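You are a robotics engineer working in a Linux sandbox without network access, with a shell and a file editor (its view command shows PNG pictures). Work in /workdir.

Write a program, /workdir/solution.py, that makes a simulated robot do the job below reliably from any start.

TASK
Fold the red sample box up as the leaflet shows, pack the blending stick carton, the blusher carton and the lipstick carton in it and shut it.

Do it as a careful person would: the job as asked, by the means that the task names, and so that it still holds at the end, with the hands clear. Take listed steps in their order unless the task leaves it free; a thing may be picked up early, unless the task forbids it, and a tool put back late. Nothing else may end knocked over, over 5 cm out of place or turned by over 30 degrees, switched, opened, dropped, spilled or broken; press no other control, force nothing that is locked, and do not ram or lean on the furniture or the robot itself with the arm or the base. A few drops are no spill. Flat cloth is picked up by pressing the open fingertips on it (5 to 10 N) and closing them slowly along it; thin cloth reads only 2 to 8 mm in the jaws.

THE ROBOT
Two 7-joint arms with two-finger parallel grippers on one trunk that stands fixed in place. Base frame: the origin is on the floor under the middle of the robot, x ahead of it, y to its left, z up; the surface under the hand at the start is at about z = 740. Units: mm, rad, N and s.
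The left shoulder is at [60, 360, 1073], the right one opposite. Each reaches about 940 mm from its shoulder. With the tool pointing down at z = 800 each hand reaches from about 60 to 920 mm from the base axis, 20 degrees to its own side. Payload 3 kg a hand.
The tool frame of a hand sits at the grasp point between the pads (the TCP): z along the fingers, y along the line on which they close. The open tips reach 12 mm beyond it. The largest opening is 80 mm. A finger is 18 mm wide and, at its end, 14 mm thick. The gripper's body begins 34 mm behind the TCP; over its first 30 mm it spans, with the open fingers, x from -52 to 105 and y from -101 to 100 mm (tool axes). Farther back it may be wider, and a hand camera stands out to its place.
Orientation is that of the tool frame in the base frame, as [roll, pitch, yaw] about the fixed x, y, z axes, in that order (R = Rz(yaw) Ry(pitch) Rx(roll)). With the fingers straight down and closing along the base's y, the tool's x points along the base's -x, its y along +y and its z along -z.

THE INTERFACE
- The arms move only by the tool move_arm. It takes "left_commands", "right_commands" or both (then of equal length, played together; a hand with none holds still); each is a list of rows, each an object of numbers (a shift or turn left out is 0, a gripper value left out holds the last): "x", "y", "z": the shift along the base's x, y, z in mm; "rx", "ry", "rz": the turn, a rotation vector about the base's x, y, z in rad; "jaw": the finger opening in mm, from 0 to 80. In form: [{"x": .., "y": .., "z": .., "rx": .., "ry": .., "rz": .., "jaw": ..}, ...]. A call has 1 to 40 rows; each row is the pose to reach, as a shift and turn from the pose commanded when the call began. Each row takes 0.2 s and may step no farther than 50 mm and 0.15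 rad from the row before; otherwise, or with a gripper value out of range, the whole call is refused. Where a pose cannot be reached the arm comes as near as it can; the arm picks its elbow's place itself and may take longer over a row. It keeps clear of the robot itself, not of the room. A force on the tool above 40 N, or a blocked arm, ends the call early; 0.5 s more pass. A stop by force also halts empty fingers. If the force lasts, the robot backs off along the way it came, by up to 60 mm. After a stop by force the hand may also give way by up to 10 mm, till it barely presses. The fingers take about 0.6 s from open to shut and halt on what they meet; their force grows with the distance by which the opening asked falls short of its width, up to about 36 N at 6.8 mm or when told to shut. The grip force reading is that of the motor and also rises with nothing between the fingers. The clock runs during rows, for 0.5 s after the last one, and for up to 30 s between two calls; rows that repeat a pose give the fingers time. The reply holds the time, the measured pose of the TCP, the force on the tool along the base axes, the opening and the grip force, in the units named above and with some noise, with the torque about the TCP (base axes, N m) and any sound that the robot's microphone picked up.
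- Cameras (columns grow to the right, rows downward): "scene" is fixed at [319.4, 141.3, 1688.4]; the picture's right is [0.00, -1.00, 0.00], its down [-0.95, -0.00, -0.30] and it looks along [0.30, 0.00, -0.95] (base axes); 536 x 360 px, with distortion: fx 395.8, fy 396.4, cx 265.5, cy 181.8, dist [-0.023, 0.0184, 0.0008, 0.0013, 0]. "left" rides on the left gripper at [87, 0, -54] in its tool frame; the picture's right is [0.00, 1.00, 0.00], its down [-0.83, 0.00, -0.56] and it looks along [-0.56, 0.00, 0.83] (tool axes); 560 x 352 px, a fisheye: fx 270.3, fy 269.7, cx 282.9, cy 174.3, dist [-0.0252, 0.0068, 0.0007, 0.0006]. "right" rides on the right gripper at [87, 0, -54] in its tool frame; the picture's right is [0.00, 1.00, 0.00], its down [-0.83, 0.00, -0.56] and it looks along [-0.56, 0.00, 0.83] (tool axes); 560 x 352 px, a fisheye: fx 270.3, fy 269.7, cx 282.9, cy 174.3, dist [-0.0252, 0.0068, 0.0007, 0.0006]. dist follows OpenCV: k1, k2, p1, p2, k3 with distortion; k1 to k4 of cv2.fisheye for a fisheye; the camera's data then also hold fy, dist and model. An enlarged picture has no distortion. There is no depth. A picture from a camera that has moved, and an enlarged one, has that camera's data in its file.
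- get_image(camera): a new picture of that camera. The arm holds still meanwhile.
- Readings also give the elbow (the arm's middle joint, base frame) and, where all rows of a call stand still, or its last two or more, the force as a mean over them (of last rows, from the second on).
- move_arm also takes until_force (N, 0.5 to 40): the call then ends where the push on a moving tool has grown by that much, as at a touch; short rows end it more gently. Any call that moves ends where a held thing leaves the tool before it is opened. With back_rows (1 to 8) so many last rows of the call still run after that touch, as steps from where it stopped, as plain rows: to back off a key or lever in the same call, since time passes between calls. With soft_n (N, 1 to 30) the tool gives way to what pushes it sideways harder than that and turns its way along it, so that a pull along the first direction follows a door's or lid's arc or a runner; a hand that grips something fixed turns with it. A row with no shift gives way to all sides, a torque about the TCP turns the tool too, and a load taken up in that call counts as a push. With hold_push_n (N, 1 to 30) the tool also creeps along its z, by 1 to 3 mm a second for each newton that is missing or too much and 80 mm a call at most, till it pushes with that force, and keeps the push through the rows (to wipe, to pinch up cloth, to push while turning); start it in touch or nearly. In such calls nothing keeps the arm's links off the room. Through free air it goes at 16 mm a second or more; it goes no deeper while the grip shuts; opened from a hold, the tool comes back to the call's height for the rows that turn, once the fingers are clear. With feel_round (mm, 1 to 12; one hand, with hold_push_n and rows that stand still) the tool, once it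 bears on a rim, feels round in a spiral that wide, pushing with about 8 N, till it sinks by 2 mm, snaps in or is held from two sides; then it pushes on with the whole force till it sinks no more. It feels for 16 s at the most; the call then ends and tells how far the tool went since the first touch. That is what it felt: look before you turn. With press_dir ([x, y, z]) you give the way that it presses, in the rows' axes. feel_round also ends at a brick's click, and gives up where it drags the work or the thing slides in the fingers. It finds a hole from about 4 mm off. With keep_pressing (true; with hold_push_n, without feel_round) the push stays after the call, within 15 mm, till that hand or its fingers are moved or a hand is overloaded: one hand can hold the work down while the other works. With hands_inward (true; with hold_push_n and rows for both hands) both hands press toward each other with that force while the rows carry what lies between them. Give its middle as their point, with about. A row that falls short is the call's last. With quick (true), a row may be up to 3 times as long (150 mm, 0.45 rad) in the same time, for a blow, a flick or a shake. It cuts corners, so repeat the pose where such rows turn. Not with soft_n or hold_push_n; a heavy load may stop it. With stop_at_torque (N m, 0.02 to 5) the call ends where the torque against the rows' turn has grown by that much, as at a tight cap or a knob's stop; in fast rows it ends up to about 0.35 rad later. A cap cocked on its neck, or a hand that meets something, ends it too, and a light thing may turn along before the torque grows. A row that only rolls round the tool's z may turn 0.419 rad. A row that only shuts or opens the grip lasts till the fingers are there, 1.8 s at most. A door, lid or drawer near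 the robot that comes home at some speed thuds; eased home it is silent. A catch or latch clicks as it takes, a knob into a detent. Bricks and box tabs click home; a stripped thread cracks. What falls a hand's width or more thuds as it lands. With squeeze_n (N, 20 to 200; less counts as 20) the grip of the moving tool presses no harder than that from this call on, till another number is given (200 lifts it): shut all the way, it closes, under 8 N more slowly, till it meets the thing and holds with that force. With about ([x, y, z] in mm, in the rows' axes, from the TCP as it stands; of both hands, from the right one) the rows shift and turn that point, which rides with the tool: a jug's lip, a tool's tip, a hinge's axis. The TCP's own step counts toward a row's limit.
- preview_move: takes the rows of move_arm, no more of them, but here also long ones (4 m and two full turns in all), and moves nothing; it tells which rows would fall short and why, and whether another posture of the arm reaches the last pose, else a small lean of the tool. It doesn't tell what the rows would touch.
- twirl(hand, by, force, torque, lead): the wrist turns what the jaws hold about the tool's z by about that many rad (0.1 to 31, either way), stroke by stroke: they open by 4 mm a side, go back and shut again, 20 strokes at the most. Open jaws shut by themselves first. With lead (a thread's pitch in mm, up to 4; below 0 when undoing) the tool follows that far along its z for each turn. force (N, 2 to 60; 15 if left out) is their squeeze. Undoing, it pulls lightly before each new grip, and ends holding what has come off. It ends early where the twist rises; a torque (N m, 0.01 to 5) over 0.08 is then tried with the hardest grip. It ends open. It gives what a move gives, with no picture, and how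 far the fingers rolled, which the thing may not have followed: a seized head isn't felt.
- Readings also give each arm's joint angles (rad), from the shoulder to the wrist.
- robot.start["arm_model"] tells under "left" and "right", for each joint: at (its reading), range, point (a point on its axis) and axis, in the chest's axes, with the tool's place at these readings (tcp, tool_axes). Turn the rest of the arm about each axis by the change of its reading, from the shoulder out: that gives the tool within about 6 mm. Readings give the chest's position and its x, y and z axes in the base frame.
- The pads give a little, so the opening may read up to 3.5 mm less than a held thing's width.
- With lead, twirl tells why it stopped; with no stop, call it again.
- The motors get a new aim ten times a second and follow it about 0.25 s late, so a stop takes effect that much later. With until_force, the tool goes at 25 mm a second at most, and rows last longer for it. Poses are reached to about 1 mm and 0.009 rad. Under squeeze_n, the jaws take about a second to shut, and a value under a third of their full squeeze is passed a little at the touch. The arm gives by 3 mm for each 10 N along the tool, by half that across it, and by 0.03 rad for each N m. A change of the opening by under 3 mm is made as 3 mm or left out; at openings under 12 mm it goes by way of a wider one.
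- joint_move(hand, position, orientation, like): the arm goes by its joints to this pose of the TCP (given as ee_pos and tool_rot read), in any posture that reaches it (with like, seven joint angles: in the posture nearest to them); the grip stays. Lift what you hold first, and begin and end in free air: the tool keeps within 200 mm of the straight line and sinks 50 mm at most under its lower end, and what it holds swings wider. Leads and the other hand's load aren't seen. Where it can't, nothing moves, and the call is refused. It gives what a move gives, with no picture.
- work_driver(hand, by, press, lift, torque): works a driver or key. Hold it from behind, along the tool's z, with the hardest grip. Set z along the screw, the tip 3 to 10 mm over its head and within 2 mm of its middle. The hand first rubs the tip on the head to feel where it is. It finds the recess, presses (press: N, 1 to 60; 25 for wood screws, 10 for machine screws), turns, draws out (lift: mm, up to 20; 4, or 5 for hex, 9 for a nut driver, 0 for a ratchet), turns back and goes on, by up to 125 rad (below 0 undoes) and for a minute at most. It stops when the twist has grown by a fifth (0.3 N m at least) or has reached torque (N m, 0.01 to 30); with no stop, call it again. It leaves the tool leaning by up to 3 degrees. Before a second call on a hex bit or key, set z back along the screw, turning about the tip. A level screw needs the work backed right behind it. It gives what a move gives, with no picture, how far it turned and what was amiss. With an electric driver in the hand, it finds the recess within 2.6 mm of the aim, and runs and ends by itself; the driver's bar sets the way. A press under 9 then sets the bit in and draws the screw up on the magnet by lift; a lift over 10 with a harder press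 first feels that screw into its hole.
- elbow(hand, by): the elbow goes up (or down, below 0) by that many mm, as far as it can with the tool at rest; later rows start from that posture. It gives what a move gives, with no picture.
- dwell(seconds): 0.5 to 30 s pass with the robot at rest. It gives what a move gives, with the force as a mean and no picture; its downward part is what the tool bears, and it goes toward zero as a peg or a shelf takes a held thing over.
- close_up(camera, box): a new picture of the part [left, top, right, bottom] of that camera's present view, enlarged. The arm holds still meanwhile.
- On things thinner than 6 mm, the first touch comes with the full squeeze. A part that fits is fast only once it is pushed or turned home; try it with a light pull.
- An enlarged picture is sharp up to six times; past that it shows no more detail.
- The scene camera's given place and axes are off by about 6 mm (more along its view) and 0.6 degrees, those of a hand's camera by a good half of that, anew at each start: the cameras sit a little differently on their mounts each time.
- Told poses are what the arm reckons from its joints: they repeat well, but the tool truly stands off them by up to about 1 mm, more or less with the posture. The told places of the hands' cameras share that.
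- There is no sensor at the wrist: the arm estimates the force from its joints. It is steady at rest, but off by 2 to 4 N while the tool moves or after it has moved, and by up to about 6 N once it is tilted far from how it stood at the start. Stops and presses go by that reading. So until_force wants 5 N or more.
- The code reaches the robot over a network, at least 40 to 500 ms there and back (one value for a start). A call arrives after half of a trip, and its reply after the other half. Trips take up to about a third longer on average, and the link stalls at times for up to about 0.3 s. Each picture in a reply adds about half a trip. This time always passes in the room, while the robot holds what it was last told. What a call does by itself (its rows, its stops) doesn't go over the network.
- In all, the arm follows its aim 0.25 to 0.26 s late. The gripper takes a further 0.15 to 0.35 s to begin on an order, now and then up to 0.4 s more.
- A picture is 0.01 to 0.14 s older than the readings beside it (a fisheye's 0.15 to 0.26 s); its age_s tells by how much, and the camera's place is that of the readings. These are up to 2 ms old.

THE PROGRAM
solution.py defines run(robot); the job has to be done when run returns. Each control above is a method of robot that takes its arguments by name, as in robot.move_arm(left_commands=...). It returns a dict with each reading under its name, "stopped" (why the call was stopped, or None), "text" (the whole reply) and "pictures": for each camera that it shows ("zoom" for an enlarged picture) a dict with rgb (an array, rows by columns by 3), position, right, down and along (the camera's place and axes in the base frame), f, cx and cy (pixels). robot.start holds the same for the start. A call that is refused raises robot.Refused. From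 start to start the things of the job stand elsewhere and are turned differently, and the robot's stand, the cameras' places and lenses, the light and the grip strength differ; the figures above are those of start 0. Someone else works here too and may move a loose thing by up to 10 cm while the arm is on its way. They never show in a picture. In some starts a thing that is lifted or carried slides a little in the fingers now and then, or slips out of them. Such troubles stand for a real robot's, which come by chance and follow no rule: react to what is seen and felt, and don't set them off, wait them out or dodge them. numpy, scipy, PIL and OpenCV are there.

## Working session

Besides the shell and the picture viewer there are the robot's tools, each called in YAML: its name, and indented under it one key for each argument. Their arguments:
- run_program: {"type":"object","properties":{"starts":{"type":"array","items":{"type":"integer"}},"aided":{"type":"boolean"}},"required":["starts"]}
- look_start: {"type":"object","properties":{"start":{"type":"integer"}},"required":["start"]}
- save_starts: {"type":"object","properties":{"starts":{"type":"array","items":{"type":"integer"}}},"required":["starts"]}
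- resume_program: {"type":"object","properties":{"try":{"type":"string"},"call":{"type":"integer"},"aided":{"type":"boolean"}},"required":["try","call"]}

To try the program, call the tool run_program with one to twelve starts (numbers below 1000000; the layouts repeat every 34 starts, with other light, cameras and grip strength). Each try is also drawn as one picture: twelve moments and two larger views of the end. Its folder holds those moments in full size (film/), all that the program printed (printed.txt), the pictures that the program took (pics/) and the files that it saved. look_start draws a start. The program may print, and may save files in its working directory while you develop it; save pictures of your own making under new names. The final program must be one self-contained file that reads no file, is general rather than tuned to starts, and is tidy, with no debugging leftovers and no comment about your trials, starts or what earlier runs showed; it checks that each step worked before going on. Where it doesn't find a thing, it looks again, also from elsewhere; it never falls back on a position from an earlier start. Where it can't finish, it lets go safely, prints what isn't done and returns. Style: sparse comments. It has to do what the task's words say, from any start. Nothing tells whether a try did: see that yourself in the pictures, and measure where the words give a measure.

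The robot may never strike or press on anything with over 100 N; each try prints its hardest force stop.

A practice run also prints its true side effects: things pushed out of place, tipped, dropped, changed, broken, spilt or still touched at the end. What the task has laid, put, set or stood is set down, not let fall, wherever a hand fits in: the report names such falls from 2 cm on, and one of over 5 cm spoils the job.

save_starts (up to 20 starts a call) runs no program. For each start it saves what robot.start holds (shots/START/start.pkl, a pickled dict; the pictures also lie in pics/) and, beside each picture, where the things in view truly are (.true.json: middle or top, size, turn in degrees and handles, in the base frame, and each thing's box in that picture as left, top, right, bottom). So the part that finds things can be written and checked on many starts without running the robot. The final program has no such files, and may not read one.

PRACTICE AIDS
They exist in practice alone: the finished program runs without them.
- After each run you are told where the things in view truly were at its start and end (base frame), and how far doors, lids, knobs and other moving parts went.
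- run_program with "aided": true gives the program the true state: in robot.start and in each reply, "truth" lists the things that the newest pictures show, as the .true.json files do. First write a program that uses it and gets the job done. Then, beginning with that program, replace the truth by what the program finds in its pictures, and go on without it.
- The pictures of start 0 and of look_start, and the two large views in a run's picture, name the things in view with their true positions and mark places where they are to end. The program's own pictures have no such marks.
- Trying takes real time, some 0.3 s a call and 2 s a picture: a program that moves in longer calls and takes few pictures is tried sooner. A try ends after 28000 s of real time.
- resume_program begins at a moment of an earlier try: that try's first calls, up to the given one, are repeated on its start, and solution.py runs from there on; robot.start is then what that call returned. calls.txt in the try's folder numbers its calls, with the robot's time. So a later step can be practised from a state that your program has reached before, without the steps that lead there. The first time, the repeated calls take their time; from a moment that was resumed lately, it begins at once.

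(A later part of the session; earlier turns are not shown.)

```bash
cd /workdir && ls && cat dev/build.sh && wc -l src/*.py dev/hook.py && cat src/a_base.py src/b_view.py src/c_box.py
```

```text
__pycache__
dev
pics
runs
shots
solution.py
src
start0
#!/bin/bash
# dev/build.sh [final]: builds solution.py from src/ (with the dev hook unless "final"); dev/extra.py is appended if it exists
cd /workdir; cat src/*.py > solution.py
if [ "$1" != final ]; then cat dev/hook.py >> solution.py; [ -f dev/extra.py ] && cat dev/extra.py >> solution.py; fi
python3 -m py_compile solution.py
   60 src/a_base.py
   71 src/b_view.py
  210 src/c_box.py
  180 src/d_table.py
  130 src/e_hands.py
  286 src/f_fold.py
  322 src/g_job.py
   44 dev/hook.py
 1303 total
"""Folds the red sample box, packs the three cartons in it and shuts it.

The blank is first turned so that its lid points to the left and one side overhangs the table's
edge. The right hand then works from the front wall's end and the left hand from the lid's end.
Box frame: origin in the middle of the base, y toward the lid, z up from the table top.
Lengths are in mm, angles in degrees.
"""
import re

import cv2
import numpy as np
from scipy import ndimage
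from scipy.spatial import ConvexHull
from scipy.spatial.transform import Rotation

TABLE = 740.0
CARD = 2.8
DOWN = np.diag([-1.0, 1.0, -1.0])


class GiveUp(Exception):
    """The job cannot be finished."""


class Stopped(Exception):
    """A move ended early."""


def V(*a):
    return np.array(a, float)


def cos(a):
    return np.cos(np.radians(a))


def sin(a):
    return np.sin(np.radians(a))


def wrap(a, span=360):
    return (a + span / 2) % span - span / 2


def Rx(a):
    return V((1, 0, 0), (0, cos(a), -sin(a)), (0, sin(a), cos(a)))


def Ry(a):
    return V((cos(a), 0, sin(a)), (0, 1, 0), (-sin(a), 0, cos(a)))


def Rz(a):
    return V((cos(a), -sin(a), 0), (sin(a), cos(a), 0), (0, 0, 1))


def unit(v):
    return v / np.maximum(np.linalg.norm(v, axis=-1, keepdims=True), 1e-9)


# ---------------------------------------------------------------- pictures

class View:
    """A picture with its camera. Colours are log ratios, taken relative to the table's blue."""

    def __init__(self, camera, picture, blue=None, mount=np.zeros(6)):
        self.camera, self.picture, self.mount = camera, picture, mount
        self.rgb = picture['rgb'].astype(np.float32)
        log = np.log(cv2.GaussianBlur(self.rgb, (0, 0), 0.8) + 8)
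        colour = np.dstack([log[..., 0] - log[..., 1], log[..., 2] - log[..., 1], log[..., 1]])
        self.valid = np.ones(self.rgb.shape[:2], np.float32)
        if picture.get('model') == 'fisheye':
            v, u = np.indices(self.valid.shape)
            self.valid[np.hypot(u - picture['cx'], v - picture['cy']) > picture['f']] = 0
            self.valid[v - picture['cy'] > 0.27 * picture['f']] = 0
        self.blue = self.table_colour(colour) if blue is None else blue
        near = (abs(colour - self.blue) < (0.09, 0.07, 0.7)).all(-1) & (self.valid > 0)
        if near.sum() > 3000:
            self.blue = np.median(colour[near], axis=0)
        self.colour = colour - self.blue
        self.table = self.like((0, 0), (0.07, 0.06))
        self.red = np.clip((self.colour[..., 0] - 0.65) / 0.2, 0, 1)
        self.vote = (2 * self.red - 1) * self.valid
        self.redness = self.rgb[..., 0] - np.exp(self.blue[0] + 0.55) * self.rgb[..., 1]

    def table_colour(self, colour):
        x, y = np.mgrid[480:800:6, -450:450:6]
        spots = np.dstack([x, y, np.full(x.shape, TABLE)])
        seen = self.at(colour, spots)[self.at(self.valid, spots) > 0.9]
        seen = seen[seen[:, 1] - seen[:, 0] > np.percentile(seen[:, 1] - seen[:, 0], 92) - 0.12]
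        return np.median(seen, axis=0)

    def like(self, hue, spread):
        off = (self.colour[..., :2] - np.float32(hue)) / np.float32(spread)
        return np.exp(-0.5 * (off ** 2).sum(-1) ** 2)

    def place(self, mount=None):
        """The camera's position and axes, set right by the error of its mount."""
        mount = self.mount if mount is None else mount
        axes = V(self.picture['right'], self.picture['down'], self.picture['along']).T
        return self.picture['position'] + axes @ mount[:3], axes @ Rx(mount[3]) @ Ry(mount[4]) @ Rz(mount[5])

    def project(self, points, mount=None):
        position, axes = self.place(mount)
        x, y, z = np.moveaxis((points - position) @ axes, -1, 0)
        pic, k = self.picture, self.picture.get('dist')
        if pic.get('model') == 'fisheye':
            r = np.maximum(np.hypot(x, y), 1e-9)
            t = np.arctan2(r, z)
            scale = t * (1 + k[0] * t ** 2 + k[1] * t ** 4 + k[2] * t ** 6 + k[3] * t ** 8) / r
            u, v = x * scale, y * scale
        else:
            u, v = x / np.maximum(z, 1), y / np.maximum(z, 1)
            if k is not None:
                r2 = u * u + v * v
                g = 1 + k[0] * r2 + k[1] * r2 ** 2 + k[4] * r2 ** 3
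                u, v = (u * g + 2 * k[2] * u * v + k[3] * (r2 + 2 * u * u),
                        v * g + 2 * k[3] * u * v + k[2] * (r2 + 2 * v * v))
        return np.stack([pic['f'] * u + pic['cx'], pic.get('fy', pic['f']) * v + pic['cy']], -1)

    def at(self, image, points):
        return sample(image, self.project(points))


def sample(image, pixels):
    grid = np.clip(np.atleast_2d(pixels), -10, 5000).astype(np.float32)
    grid = grid if grid.ndim == 3 else grid[:, None]
    out = cv2.remap(image.astype(np.float32, copy=False), grid, None, cv2.INTER_LINEAR)
    return out.reshape(pixels.shape[:-1] + image.shape[2:])


# ---------------------------------------------------------------- the box

def both_sides(name, parent, hinge, axis, outline):
    return {name + end: (parent + end if parent == 'side' else parent, (s * hinge[0], hinge[1]),
                         (axis[0], s * axis[1]), [(s * x, y) for x, y in outline[::s]])
            for s, end in ((1, '+'), (-1, '-'))}


def across(*half):
    return list(half) + [(-x, y) for x, y in half[::-1]]


# name: parent, a point of the crease, its axis, the outline (anticlockwise) in the flat blank
PANELS = {
    'base': (None, None, None, across((91.5, -56.5), (91.5, 56.5))),
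    **both_sides('side', 'base', (91.5, 0), (0, -1), [(91.5, -53.2), (134.7, -53.2), (134.7, 53.2), (91.5, 53.2)]),
    **both_sides('front ear', 'side', (0, -53.2), (-1, 0),
                 [(95.3, -53.2), (95.3, -108.6), (122.6, -108.6), (132.8, -88), (132.8, -53.2)]),
    **both_sides('back ear', 'side', (0, 53.2), (1, 0),
                 [(95.3, 53.2), (132.8, 53.2), (132.8, 83), (122.4, 103.6), (95.3, 103.6)]),
    'front wall': ('base', (0, -56.5), (-1, 0), across((91.5, -99.5), (91.5, -56.5))),
    'wall top': ('front wall', (0, -99.5), (-1, 0), across((88.5, -106.2), (88.5, -99.5))),
    'inner wall': ('wall top', (0, -106.2), (-1, 0),
                   across((32, -146.7), (35, -149.6), (66, -149.6), (69, -146.7), (86, -146.7), (88.7, -106.2))),
    'back wall': ('base', (0, 56.5), (1, 0), across((91.5, 56.5), (91.5, 99.7))),
    'lid': ('back wall', (0, 99.7), (1, 0), across((86.8, 99.7), (86.8, 202.9))),
    'flap': ('lid', (0, 202.9), (1, 0), across((82, 202.9), (71, 237.5))),
    **both_sides('wing', 'lid', (86.8, 0), (0, -1),
                 [(86.8, 105), (100, 111), (108, 120), (122, 144), (122, 182.5), (86.8, 196.2)]),
}
NAMES = list(PANELS)
HULLS = [V(*p[3])[ConvexHull(p[3]).vertices] for p in PANELS.values()]


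def rim_points(spacing=4.0):
    """Points along the panels' edges: panel, place, outward direction, and whether it is a crease."""
    rows = []
    for i, (name, (_, _, _, outline)) in enumerate(PANELS.items()):
        creases = [(V(*p[1]), V(*p[2])) for n, p in PANELS.items() if p[0] and name in (n, p[0])]
        for a, b in zip(V(*outline), np.roll(outline, -1, axis=0)):
            out = unit(V(b[1] - a[1], a[0] - b[0]))
            crease = any(abs(out @ axis) < 0.01 and abs(out @ (a - at)) < 1 for at, axis in creases)
            n = max(1, int(np.linalg.norm(b - a) / spacing))
            rows += [(i, *(a + (b - a) * (j + 0.5) / n), CARD / 2, *out, 0, crease) for j in range(n)]
    rows = V(*rows)
    return rows[:, 0].astype(int), rows[:, 1:4], rows[:, 4:7], rows[:, 7] > 0


RIM_PANEL, RIM_PLACE, RIM_OUT, RIM_CREASE = rim_points()


def panel_frames(box):
    """Each panel's turn and shift from the flat blank; box holds x, y, yaw and the creases' angles."""
    frames = {}
    for name, (parent, hinge, axis, _) in PANELS.items():
        if parent is None:
            frames[name] = Rz(box['yaw']), V(box['x'], box['y'], TABLE)
            continue
        R, t = frames[parent]
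        fold = Rx(axis[0] * box[name]) if axis[0] else Ry(axis[1] * box[name])
        hinge = V(*hinge, CARD / 2)
        frames[name] = R @ fold, t + R @ (hinge - fold @ hinge)
    return V(*[f[0] for f in frames.values()]), V(*[f[1] for f in frames.values()])


def placed(frames, panel, points):
    return np.einsum('nij,nj->ni', frames[0][panel], points) + frames[1][panel]


def behind_card(frames, eye, points):
    """For each point, where its ray meets the card (1 is the point itself, inf is nowhere)."""
    nearest = np.full(len(points), np.inf)
    for R, t, corners in zip(*frames, HULLS):
        start, ray = (eye - t) @ R, (points - eye) @ R
        share = (CARD / 2 - start[2]) / np.where(abs(ray[:, 2]) < 1e-9, 1e-9, ray[:, 2])
        hit = start[:2] + ray[:, :2] * share[:, None]
        out = (np.roll(corners, -1, axis=0) - corners)[:, ::-1] * (1, -1)
        inside = (hit @ out.T <= (corners * out).sum(1)).all(1) & (share > 0)
        nearest = np.where(inside, np.minimum(nearest, share), nearest)
    return nearest


def visible_rim(view, box):
    """The edges that this view can show: those against the background and cut ones that face it."""
    frames = panel_frames(box)
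    eye = view.place()[0]
    R = frames[0][RIM_PANEL]
    sight = unit(np.einsum('nji,nj->ni', R, eye - placed(frames, RIM_PANEL, RIM_PLACE)))
    along = np.cross((0, 0, 1), RIM_OUT)
    aside = unit(np.cross(along, sight)) * np.sign(sight[:, 2:] + 1e-9)
    facing = (sight * RIM_OUT).sum(1) > 0.25
    local = RIM_PLACE + CARD / 2 * np.where(RIM_CREASE[:, None], aside, np.sign(sight[:, 2:]) * V(0, 0, 1))
    point = placed(frames, RIM_PANEL, local)
    bare = np.isinf(behind_card(frames, eye, placed(frames, RIM_PANEL, local + 4.5 * aside)))
    local[bare & facing & ~RIM_CREASE, 2] = CARD / 2
    free = behind_card(frames, eye, point) > 1 - 4 / np.linalg.norm(point - eye, axis=1)
    pixel = view.project(placed(frames, RIM_PANEL, local))
    tangent = unit(view.project(placed(frames, RIM_PANEL, local + along)) - pixel)
    normal = tangent[:, ::-1] * (1, -1)
    normal *= np.sign(((view.project(placed(frames, RIM_PANEL, local + aside)) - pixel) * normal).sum(1))[:, None]
    keep = free & (bare | facing & ~RIM_CREASE) & (sample(view.valid, pixel) > 0.99)
    return RIM_PANEL[keep], local[keep], pixel[keep], normal[keep], bare[keep]


def match_rim(view, box, reach):
    """Looks along each edge's normal, up to reach pixels, for the step from red to not red."""
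    panel, local, pixel, normal, bare = visible_rim(view, box)
    steps = np.arange(-reach - 1.5, reach + 1.6, 0.5)
    if not len(panel):
        return panel, local, pixel, normal
    line = pixel[:, None] + normal[:, None] * steps[:, None]
    redness, red = sample(view.redness, line), sample(view.red, line)
    drop = redness[:, 1:-5] - redness[:, 5:-1]
    step = (drop[:, 1:-1] >= drop[:, :-2]) & (drop[:, 1:-1] > drop[:, 2:]) & (drop[:, 1:-1] > 9)
    inner, outer = red[:, :-8], red[:, 8:]
    step &= (inner > 0.7) & np.where(bare[:, None], outer < 0.4, np.minimum(outer, red[:, 6:-2]) < 0.9)
    best = np.argmax(step * drop[:, 1:-1] / (1 + (steps[4:-4] / reach) ** 2), axis=1)
    rows = np.arange(len(best))
    a, b, c = (drop[rows, best + i] for i in range(3))
    offset = steps[4:-4][best] + 0.25 * (a - c) / np.minimum(a - 2 * b + c, -1e-6)
    found = step[rows, best]
    return panel[found], local[found], (pixel + normal * offset[:, None])[found], normal[found]


def fit_box(views, box, spread, reaches=(10, 6, 4, 3, 2.5), calibrate=False):
    """Fits the values named in spread, and if asked the cameras' mounts, to the edges in the views."""
    keys = list(spread)
    cameras = sorted({v.camera for v in views}) if calibrate else []
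    prior = V(*[box[k] for k in keys], *np.zeros(6 * len(cameras)))
    sigma = V(*spread.values(), *[3, 3, 3, 0.4, 0.4, 0.4] * len(cameras))
    values = prior.copy()

    def state(values):
        mounts = dict(zip(cameras, values[len(keys):].reshape(-1, 6)))
        return {**box, **dict(zip(keys, values))}, mounts

    for reach in reaches:
        matches = [match_rim(v, state(values)[0], reach) for v in views]

        def misses(values):
            now, mounts = state(values)
            frames = panel_frames(now)
            return np.concatenate([((v.project(placed(frames, p, at), mounts.get(v.camera)) - seen) * n).sum(1)
                                   for v, (p, at, seen, n) in zip(views, matches)])

        miss = misses(values)
        J = V(*[(misses(values + 0.01 * e) - miss) / 0.01 for e in np.eye(len(values))]).T
        change = np.zeros(len(values))
        for scale in (reach, reach / 2, reach / 3, reach / 4):
            weight = 0.25 / (1 + ((miss + J @ change) / scale) ** 2) ** 2
            change = np.linalg.solve(J.T @ (J * weight[:, None]) + np.diag(sigma ** -2),
                                     (prior - values) / sigma ** 2 - J.T @ (weight * miss))
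        values += change
        for v in views:
            v.mount = state(values)[1].get(v.camera, v.mount)
    return state(values)[0]


def cover(view, box):
    """How many more red than other pixels the box would cover in this view."""
    pixels = np.clip(view.project(placed(panel_frames(box), RIM_PANEL, RIM_PLACE)), -2000, 2000)
    mask = np.zeros(view.valid.shape, np.uint8)
    for i in range(len(NAMES)):
        cv2.fillPoly(mask, [np.int32(pixels[RIM_PANEL == i] * 8)], 1, shift=3)
    return float(view.vote[mask > 0].sum())


def edge_support(view, box):
    """For each edge point in view, from 0 to 1, whether the picture has an edge there."""
    _, _, pixel, normal, bare = visible_rim(view, box)
    if not len(pixel):
        return np.zeros(0), bare
    inner, outer = pixel - 1.5 * normal, pixel + 1.5 * normal
    drop = sample(view.redness, inner) - sample(view.redness, outer)
    return np.clip(drop / 15, 0, 1) * (sample(view.colour[..., 0], inner) - sample(view.colour[..., 0], outer) > 0.1), bare


def climb(score, state, steps, rounds=4):
    """Pattern search for the best score, with steps that halve each round."""
    best = score(state)
    for i in range(rounds):
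        for _ in range(12):
            tries = [{**state, k: state[k] + s * d / 2 ** i} for k, d in steps.items() for s in (1, -1)]
            scores = [score(t) for t in tries]
            if max(scores) <= best:
                break
            best, state = max(scores), tries[int(np.argmax(scores))]
    return state, best


def find_box(views, box, scan, calibrate=False):
    """Follows the box from its last known state; scan gives the angles to try for creases just worked on."""
    def covered(state):
        return sum(cover(v, state) for v in views)

    def agreement(state):
        return covered(state) + 8 * sum((edge_support(v, state)[0] - 0.35).sum() for v in views)

    place = {'x': 20, 'y': 20, 'yaw': 8}
    for _ in range(2):
        for name, angles in scan.items():
            box = max(({**box, name: a} for a in angles), key=agreement)
        box = climb(covered, box, {'x': 12, 'y': 12, 'yaw': 4})[0]
        box = fit_box(views, box, place, (8, 4))
    creases = {n: 6 if n in scan else 2 for n in NAMES[1:] if box[n] or n in scan}
    box = fit_box(views, box, {**place, **creases}, calibrate=calibrate)
    support = np.concatenate([s[bare] for s, bare in (edge_support(v, box) for v in views)])
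    return box, support.mean() if len(support) > 40 else 0.0
```

```bash
cd /workdir && cat src/d_table.py src/e_hands.py dev/hook.py; cat dev/extra.py 2>/dev/null
```

```text
# ---------------------------------------------------------------- the table and the cartons

CARTONS = {'blending stick': (75, 34, 21), 'blusher': (50, 50, 18), 'lipstick': (78, 23, 23)}
SHOULDER = {'right': V(60, -360), 'left': V(60, 360)}
WORK_YAW = {'right': 90, 'left': -90}
TURN_POINT = V(0, 20, 0)
CELL = 3.0
GRID = np.moveaxis(np.mgrid[240:1080:CELL, -620:720:CELL], 0, -1)


def from_above(views, layer, height=0.0):
    """Each view's layer as it falls on a level plane, and how much of it is seen."""
    spots = np.dstack([GRID, np.full(GRID.shape[:2], TABLE + height)])
    return (V(*[v.at(layer(v) * v.valid, spots) for v in views]), V(*[v.at(v.valid, spots) for v in views]))


def mean_from_above(views, layer, height=0.0):
    values, seen = from_above(views, layer, height)
    return values.sum(0) / (seen.sum(0) + 0.2)


def area(*outlines):
    mask = np.zeros(GRID.shape[:2], np.uint8)
    for points in outlines:
        cv2.fillConvexPoly(mask, cv2.convexHull(np.int32(np.round((points[:, 1::-1] - GRID[0, 0, ::-1]) / CELL))), 1)
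    return mask > 0


def distance_to(mask):
    return ndimage.distance_transform_edt(~mask) * CELL


def footprint(box):
    points = placed(panel_frames(box), RIM_PANEL, RIM_PLACE)
    return area(*[points[RIM_PANEL == i] for i in range(len(NAMES))])


def find_blank(views):
    labels, count = ndimage.label(mean_from_above(views, lambda v: v.red) > 0.5)
    if not count:
        return None
    cells = GRID[labels == 1 + np.argmax(np.bincount(labels.ravel())[1:])]
    middle = cells.mean(0)
    long_way = np.linalg.eigh(np.cov(cells.T))[1][:, 1]
    found = []
    for yaw in np.degrees(np.arctan2(long_way[1], long_way[0])) + V(-90, 90):
        x, y = middle - (Rz(yaw) @ V(0, 35, 0))[:2]
        flat = {**dict.fromkeys(NAMES[1:], 0.0), 'x': x, 'y': y, 'yaw': yaw}
        found.append(climb(lambda box: sum(cover(v, box) for v in views), flat, {'x': 12, 'y': 12, 'yaw': 6}))
    box, quality = find_box(views, max(found, key=lambda f: f[1])[0], {}, calibrate=True)
    return box if quality > 0.7 else None


def looks_like(view, name):
    if name == 'blusher':
        return view.like((0.52, -0.03), (0.17, 0.08))
    dark = np.clip((-0.45 - view.colour[..., 2]) / 0.3, 0, 1)
    if name == 'blending stick':
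        return view.like((0.2, -0.08), (0.09, 0.055)) * (1 - dark)
    return np.maximum(dark * view.like((0.22, -0.12), (0.25, 0.25)), view.like((0.3, -0.24), (0.1, 0.09)) * 0.4)


def corners(carton):
    unit_box = V(*[(x, y, z) for x in (-0.5, 0.5) for y in (-0.5, 0.5) for z in (0, 1)])
    return V(carton['x'], carton['y'], TABLE + carton['z']) + (unit_box * carton['size']) @ Rz(carton['yaw']).T


def spot_carton(views, name, within):
    """The place within that area where something of the carton's colour and size stands free."""
    size = CARTONS[name]
    like = mean_from_above(views, lambda v: looks_like(v, name), size[2] * 0.7).astype(np.float32)
    ground = mean_from_above(views, lambda v: np.maximum(v.table, v.red), size[2] * 0.7).astype(np.float32)
    offsets = np.moveaxis(np.mgrid[-66:67:CELL, -66:67:CELL], 0, -1)
    best = (0.25, None)
    for yaw in range(0, 180, 10):
        outside = (abs(offsets @ Rz(yaw)[:2, :2]) - V(*size[:2]) / 2).max(-1)
        body, ring = np.float32(outside < 0), np.float32((outside > 6) & (outside < 18))
        score = cv2.filter2D(like, -1, body / body.sum()) * cv2.filter2D(ground, -1, ring / ring.sum()) * within
        if score.max() > best[0]:
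            x, y = GRID[np.unravel_index(score.argmax(), score.shape)]
            best = (score.max(), {'name': name, 'x': x, 'y': y, 'z': 0.0, 'yaw': yaw, 'size': size})
    return best[1]


def fit_carton(views, carton):
    """Fits the carton's outline; also tells how well it then fills and fits the picture."""
    votes = []
    for v in views:
        floor = v.like((-0.15, -0.27), (0.2, 0.15))
        ground = np.maximum(np.maximum(v.table, np.clip(v.red * 2 - 1, 0, 1)), floor)
        like = looks_like(v, carton['name'])
        votes.append(np.clip(like + 0.5 * (1 - ground) - ground * (1 - like), -1, 1) * v.valid)

    def inside(v, state):
        mask = np.zeros(v.valid.shape, np.uint8)
        pixels = np.int32(np.clip(v.project(corners(state)), -2000, 2000) * 16)
        return cv2.fillConvexPoly(mask, cv2.convexHull(pixels), 1, shift=4) > 0

    def score(state):
        return sum(vote[inside(v, state)].sum() for v, vote in zip(views, votes))

    carton, best = climb(score, carton, {'x': 6, 'y': 6, 'yaw': 8}, 5)
    return carton, best / max(1, sum((inside(v, carton) * v.valid).sum() for v in views))


class Table:
    """What the survey shows of the table top: its near and right edges and what stands on it."""

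    def __init__(self, views):
        self.bare = from_above(views, lambda v: v.table)[0].max(0) > 0.5
        sure = ndimage.binary_opening(mean_from_above(views, lambda v: v.table) > 0.4, iterations=4)
        labels, _ = ndimage.label(sure)
        top = labels == 1 + np.argmax(np.bincount(labels.ravel())[1:])
        x, y = GRID[..., 0], GRID[..., 1]
        rows = top.any(0) & (abs(y[0] - 50) < 300)
        self.near = np.percentile(np.where(top, x, np.inf).min(0)[rows], 30) - CELL / 2
        columns = top.any(1) & (x[:, 0] < self.near + 400)
        self.right = np.percentile(np.where(top, y, np.inf).min(1)[columns], 30) - CELL / 2
        self.top = (x > self.near) & (y > self.right)

    def mark_obstacles(self, box, cartons):
        known = distance_to(footprint(box) | area(*[corners(c) for c in cartons])) < 14
        rim = distance_to(~self.top) < 12
        self.obstacles = ndimage.binary_opening(~self.bare & ~known & ~rim)
        self.room = distance_to(self.obstacles) - distance_to(~self.obstacles)

    def hand_room(self, spots, yaw):
        """The room that an upright hand has there. Its body is higher than the foot of what it may meet."""
        body = V(*[(x, y) for x in (-27, 27) for y in (-102, -60, 60, 102)], (-104, -15), (-104, 15), (53, 0))
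        fingers = V(*[(x, y) for x in (-10, 10) for y in (-50, 50)])
        return np.minimum(least(self.room, spots, body, yaw) + 20, least(self.room, spots, fingers, yaw))

    def station(self):
        """Where the box is best folded: in both arms' reach, with room for the hands."""
        x = self.near + 95
        choices = [y for y in range(-140, -30, 5) if y - 160 > self.right] or [self.right + 160]
        y = max(choices, key=lambda y: min(self.room[work_area(x, y)].min(), 20) - 0.1 * abs(y + 65))
        return x, y

    def parking(self, carton, hand, keep_clear, taken):
        """The best free place and hand's yaw for a carton: outside keep_clear, with finger room from taken."""
        spots = GRID[::3, ::3].reshape(-1, 2)
        long, wide, _ = V(*carton['size']) / 2
        outline = V(*[(x, y) for x in (-long, 0, long) for y in (-wide, 0, wide)])
        fingers = np.vstack([outline, V(*[(x, y) for x in (-10, 10) for y in (-wide - 28, wide + 28)])])
        free = np.minimum(distance_to(keep_clear), 0.6 * distance_to(~self.top))
        apart = distance_to(taken | self.obstacles)
        reach = 790 - np.linalg.norm(spots - SHOULDER[hand], axis=1)
        travel = np.linalg.norm(spots - (carton['x'], carton['y']), axis=1)
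        best = (-np.inf,)
        for yaw in (0, WORK_YAW[hand]):
            margin = np.min([least(free, spots, outline, yaw), least(apart, spots, fingers, yaw) - 6,
                             self.hand_room(spots, yaw), reach], axis=0)
            score = np.where(margin > 3, np.minimum(margin, 22) - 0.03 * travel, -np.inf)
            if score.max() > best[0]:
                best = (score.max(), *spots[score.argmax()], yaw)
        return best[1:]


def least(field, spots, outline, yaw):
    """The least value of a map under an outline, for the outline set at each of the spots."""
    cells = (np.reshape(spots, (-1, 1, 2)) + outline @ Rz(yaw)[:2, :2].T - GRID[0, 0]) / CELL
    return ndimage.map_coordinates(field, np.moveaxis(cells, -1, 0), order=1, mode='nearest').min(1)


def work_area(x, y):
    """Where the blank, the fingers and the leaning hands' cameras come near the table."""
    parts = ((-155, 155, -130, 205), (-170, 170, 10, 55), (-105, 105, -165, 255), (-45, 45, -290, 0), (-55, 65, 0, 385))
    return area(*[V((a, c), (a, d), (b, c), (b, d)) + (x, y) for a, b, c, d in parts])


def swept_area(box, x, y):
    """What the blank passes over when it is slid to the station and turned there."""
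    start, end = V(box['x'], box['y']) + (Rz(box['yaw']) @ TURN_POINT)[:2], V(x, y) + TURN_POINT[:2]
    way = [(start + (end - start) * t, box['yaw']) for t in np.linspace(0, 1, 8)]
    way += [(end, yaw) for yaw in np.linspace(wrap(box['yaw']), 0, 24)]
    swept = [footprint({**box, **dict(zip('xy', at - (Rz(yaw) @ TURN_POINT)[:2])), 'yaw': yaw}) for at, yaw in way]
    return distance_to(np.any(swept, axis=0)) < 22


# ---------------------------------------------------------------- the hands

ELBOW_OUT = [-0.55, 1.1, 0.95, 2.0, -1.15, 0.5, -0.5]
TIP = V(*[(x, y, 12) for x in (-6, 6) for y in (-13.5, 13.5)], *[(x, y, 9) for x in (-9, 9) for y in (-14.5, 14.5)])


def tool(yaw, to_x=0, to_y=0):
    """A hand that points down, turned by yaw, its wrist leaning toward +x and +y."""
    return Rx(-to_y) @ Ry(to_x) @ Rz(yaw) @ DOWN


def by(local, point, R, jaw=0):
    """The pose (position, orientation, opening) that brings this point of the tool to point."""
    return V(*point) - R @ V(*local), R, jaw


def shut(point, R):
    """Shut fingers with their tip over point and their lowest corner at its height."""
    tip = R @ V(0, 0, 12)
    return V(*point) - (tip[0], tip[1], (TIP @ R.T)[:, 2].min()), R, 0


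def pad(point, R, jaw, side):
    """Open fingers; the lower edge of the pad on that side (along x) is at point."""
    y = np.sign(R[0, 1] * side) * jaw / 2
    tip = R @ V(0, y, 12)
    return V(*point) - (tip[0], tip[1], ((TIP * (1, 0, 1) + (0, y, 0)) @ R.T)[:, 2].min()), R, jaw


def moved(pose, x=0, y=0, z=0, jaw=None):
    return pose[0] + (x, y, z), pose[1], pose[2] if jaw is None else jaw


class Hands:
    """Moves the two hands through poses given in a frame on the table."""

    def __init__(self, robot):
        self.robot, self.reading = robot, robot.start
        self.carrying = False
        self.aim = {hand: self.measured(hand) for hand in SHOULDER}
        self.frame()

    def frame(self, x=0, y=0, yaw=0):
        self.origin, self.axes = V(x, y, TABLE), Rz(yaw)

    def measured(self, hand):
        return V(*self.reading[hand + '_ee_pos']), Rotation.from_euler('xyz', self.reading[hand + '_tool_rot']).as_matrix()

    def width(self, hand):
        return self.reading[hand + '_gripper_width']

    def pose(self, hand):
        p, R = self.aim[hand]
        return self.axes.T @ (p - self.origin), self.axes.T @ R, None

    def call(self, control, **arguments):
        try:
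            self.reading = getattr(self.robot, control)(**arguments)
        except self.robot.Refused as why:
            raise Stopped(str(why))
        return self.reading

    def rows(self, ways, step, turn):
        """Both hands' ways cut into equal numbers of short steps."""
        rows = {hand: [(*self.aim[hand], None)] for hand in ways}
        for i in range(max(map(len, ways.values()))):
            legs = {}
            for hand, way in ways.items():
                p, R, jaw = way[min(i, len(way) - 1)] if way else self.pose(hand)
                p0, R0, _ = rows[hand][-1]
                spin = Rotation.from_matrix(self.axes @ R @ R0.T).as_rotvec()
                legs[hand] = p0, R0, self.origin + self.axes @ p - p0, spin, jaw
            n = int(np.ceil(max(max(np.linalg.norm(leg[2]) / step, np.linalg.norm(leg[3]) / turn, 1) for leg in legs.values())))
            for hand, (p0, R0, shift, spin, jaw) in legs.items():
                rows[hand] += [(p0 + shift * k / n, Rotation.from_rotvec(spin * k / n).as_matrix() @ R0, jaw)
                               for k in range(1, n + 1)]
        return {hand: r[1:] for hand, r in rows.items()}

    def command(self, hand, p, R, jaw):
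        p0, R0 = self.aim[hand]
        values = map(float, (*(p - p0), *Rotation.from_matrix(R @ R0.T).as_rotvec()))
        return {**dict(zip(('x', 'y', 'z', 'rx', 'ry', 'rz'), values)), **({} if jaw is None else {'jaw': float(jaw)})}

    def move(self, right=(), left=(), step=40, turn=0.13, **options):
        """Returns whether a touch that was asked for ended the move."""
        ways = {'right': right, 'left': left}
        rows = self.rows(ways, step, turn)
        moving = [hand for hand in ways if ways[hand]]
        for _ in range(12):
            commands = {hand + '_commands': [self.command(hand, *row) for row in rows[hand][:40]] for hand in moving}
            why = self.call('move_arm', **commands, **options)['stopped']
            done = 40
            if why:
                self.aim = {hand: self.measured(hand) for hand in ways}
                if 'left the tool' not in why and 'until_force' in options:
                    return True
                if 'left the tool' not in why or self.carrying:
                    raise Stopped(why)
                # Card sliding off a finger also counts as a lost thing: both hands go on from there.
                row = re.search(r'row (\d+)', why)
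                done, moving = max(int(row.group(1)) - 2, 0) if row else 0, list(ways)
            else:
                self.aim.update({hand: rows[hand][:40][-1][:2] for hand in moving})
                if any(np.linalg.norm(self.measured(hand)[0] - self.aim[hand][0]) > 20 for hand in moving):
                    self.aim = {hand: self.measured(hand) for hand in ways}
                    raise Stopped('a hand fell short of its pose')
            rows = {hand: r[done:] for hand, r in rows.items()}
            if not rows['left']:
                return False
        raise Stopped('a move kept stopping')

    def one(self, hand, *way, **options):
        return self.move(**{hand: way}, **options)

    def rise(self, hand, by_mm, step=15):
        self.one(hand, moved(self.pose(hand), z=by_mm), step=step)

    def reach(self, hand, pose, over=130):
        """Goes to a pose in free air from above, then swings the elbow out, which keeps the arms apart."""
        self.one(hand, moved(pose, z=max(0, over - pose[0][2])), pose, step=45, turn=0.145)
        p, R = self.aim[hand]
        angles = Rotation.from_matrix(R).as_euler('xyz').tolist()
        if self.call('joint_move', hand=hand, position=p.tolist(), orientation=angles, like=ELBOW_OUT)['stopped']:
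            self.aim = {hand: self.measured(hand) for hand in SHOULDER}
            raise Stopped(self.reading['stopped'])

    def wait(self, seconds):
        self.call('dwell', seconds=seconds)




# ======== dev hook
import json as _json, inspect as _inspect, pickle as _pickle
_T={}; _N=[0]
def _short(n): return (''.join(w[0] for w in n[14:].split()) or 'box') if n.startswith('red sample box') else n
_K={'side+':'rs','side-':'ls','front ear+':'rfe','front ear-':'lfe','back ear+':'rbe','back ear-':'lbe','front wall':'fw','wall top':'wt','inner wall':'iw','back wall':'bw','lid':'l','flap':'lf','wing+':'rlw','wing-':'llw'}
_call=Hands.call
def _c(self,control,**a):
    st=[f for f in _inspect.stack(0)[1:] if f.function not in ('move','one','rise','reach','wait','see','_c')]; where=f'{st[0].function}:{st[0].lineno}'
    try: r=_call(self,control,**a)
    except Stopped as e: print('  REFUSED',where,str(e)[:150]); raise
    _N[0]+=1
    if r.get('truth'):
        t=r['truth']; _T.clear(); _T.update({_short(x['name']):x for x in (t['things'] if isinstance(t,dict) else t)})
    extra=[l for l in r['text'].split('\n') if not l.startswith(('left','right','clock','chest','stop','picture')) and control!='get_image']
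    if r['stopped'] and 'until_force' not in a: print('  STOP',_N[0],where,r['stopped'][:70])
    elif extra and not r['stopped']: print('  T',_N[0],where,str(extra)[:110])
    open('log.jsonl','a').write(_json.dumps({'n':_N[0],'tag':where,'control':control,'o':self.origin.tolist(),'A':self.axes.tolist(),'stopped':r['stopped'],**{k:np.array(v).tolist() for k,v in r.items() if k.startswith(('left_','right_','clock'))},'truth':r.get('truth')})+'\n')
    return r
Hands.call=_c
_look=Job.look
def _l(self,scan=None):
    fr=_inspect.stack(0)[1]; name=fr.frame.f_locals['act'].__name__ if 'act' in fr.frame.f_locals else fr.function
    try: q=_look(self,scan)
    except GiveUp: print(name,'LOOK FAILED',_N[0],{k:round(v['now']) for k,v in _T.items() if abs(v.get('now',0))>2}); raise
    b=self.box; o=f"{_N[0]} {name} q{q:.2f} ({b['x']-self.station[0]:.0f},{b['y']-self.station[1]:.0f},{b['yaw']:.0f})"
    if 'box' in _T:
        t=_T['box']; e=(b['x']-t['centre'][0],b['y']-t['centre'][1],wrap(b['yaw']-t['yaw']))
        if max(map(abs,e))>1.3 or t['tilt']: o+=' ERR%.1f,%.1f,%.1f'%e+f" t{t['tilt']}"
    for n,k in _K.items():
        t=_T.get(k,{}).get('now')
        if n in (scan or {}) or t is not None and abs(t-b[n])>6: o+=f" {k}={b[n]:.0f}"+('' if t is None else f'/{t:.0f}')
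    print(o); _save(self); return q
Job.look=_l
def _save(self): _pickle.dump({k:getattr(self,k) for k in ('blue','mount','box','cartons','station')},open(f'state_{_N[0]}.pkl','wb'))
_put=Job.put
def _p(self,name,*a):
    ok=_put(self,name,*a); c=self.cartons[name]; t=_T.get(name+' carton')
    print(_N[0],'put',name[:7],ok,f"({c['x']-self.box['x']:.0f},{c['y']-self.box['y']:.0f},{c['yaw']:.0f})",'' if t is None else 'err %.0f,%.0f,%.0f z%.0f'%(c['x']-t['centre'][0],c['y']-t['centre'][1],wrap(c['yaw']-t['yaw'],90),t['foot_top_z'][0]-740)); return ok
Job.put=_p
_refind=Job.refind
def _r(self,name): print(_N[0],'refind',name); return _refind(self,name)
Job.refind=_r
```

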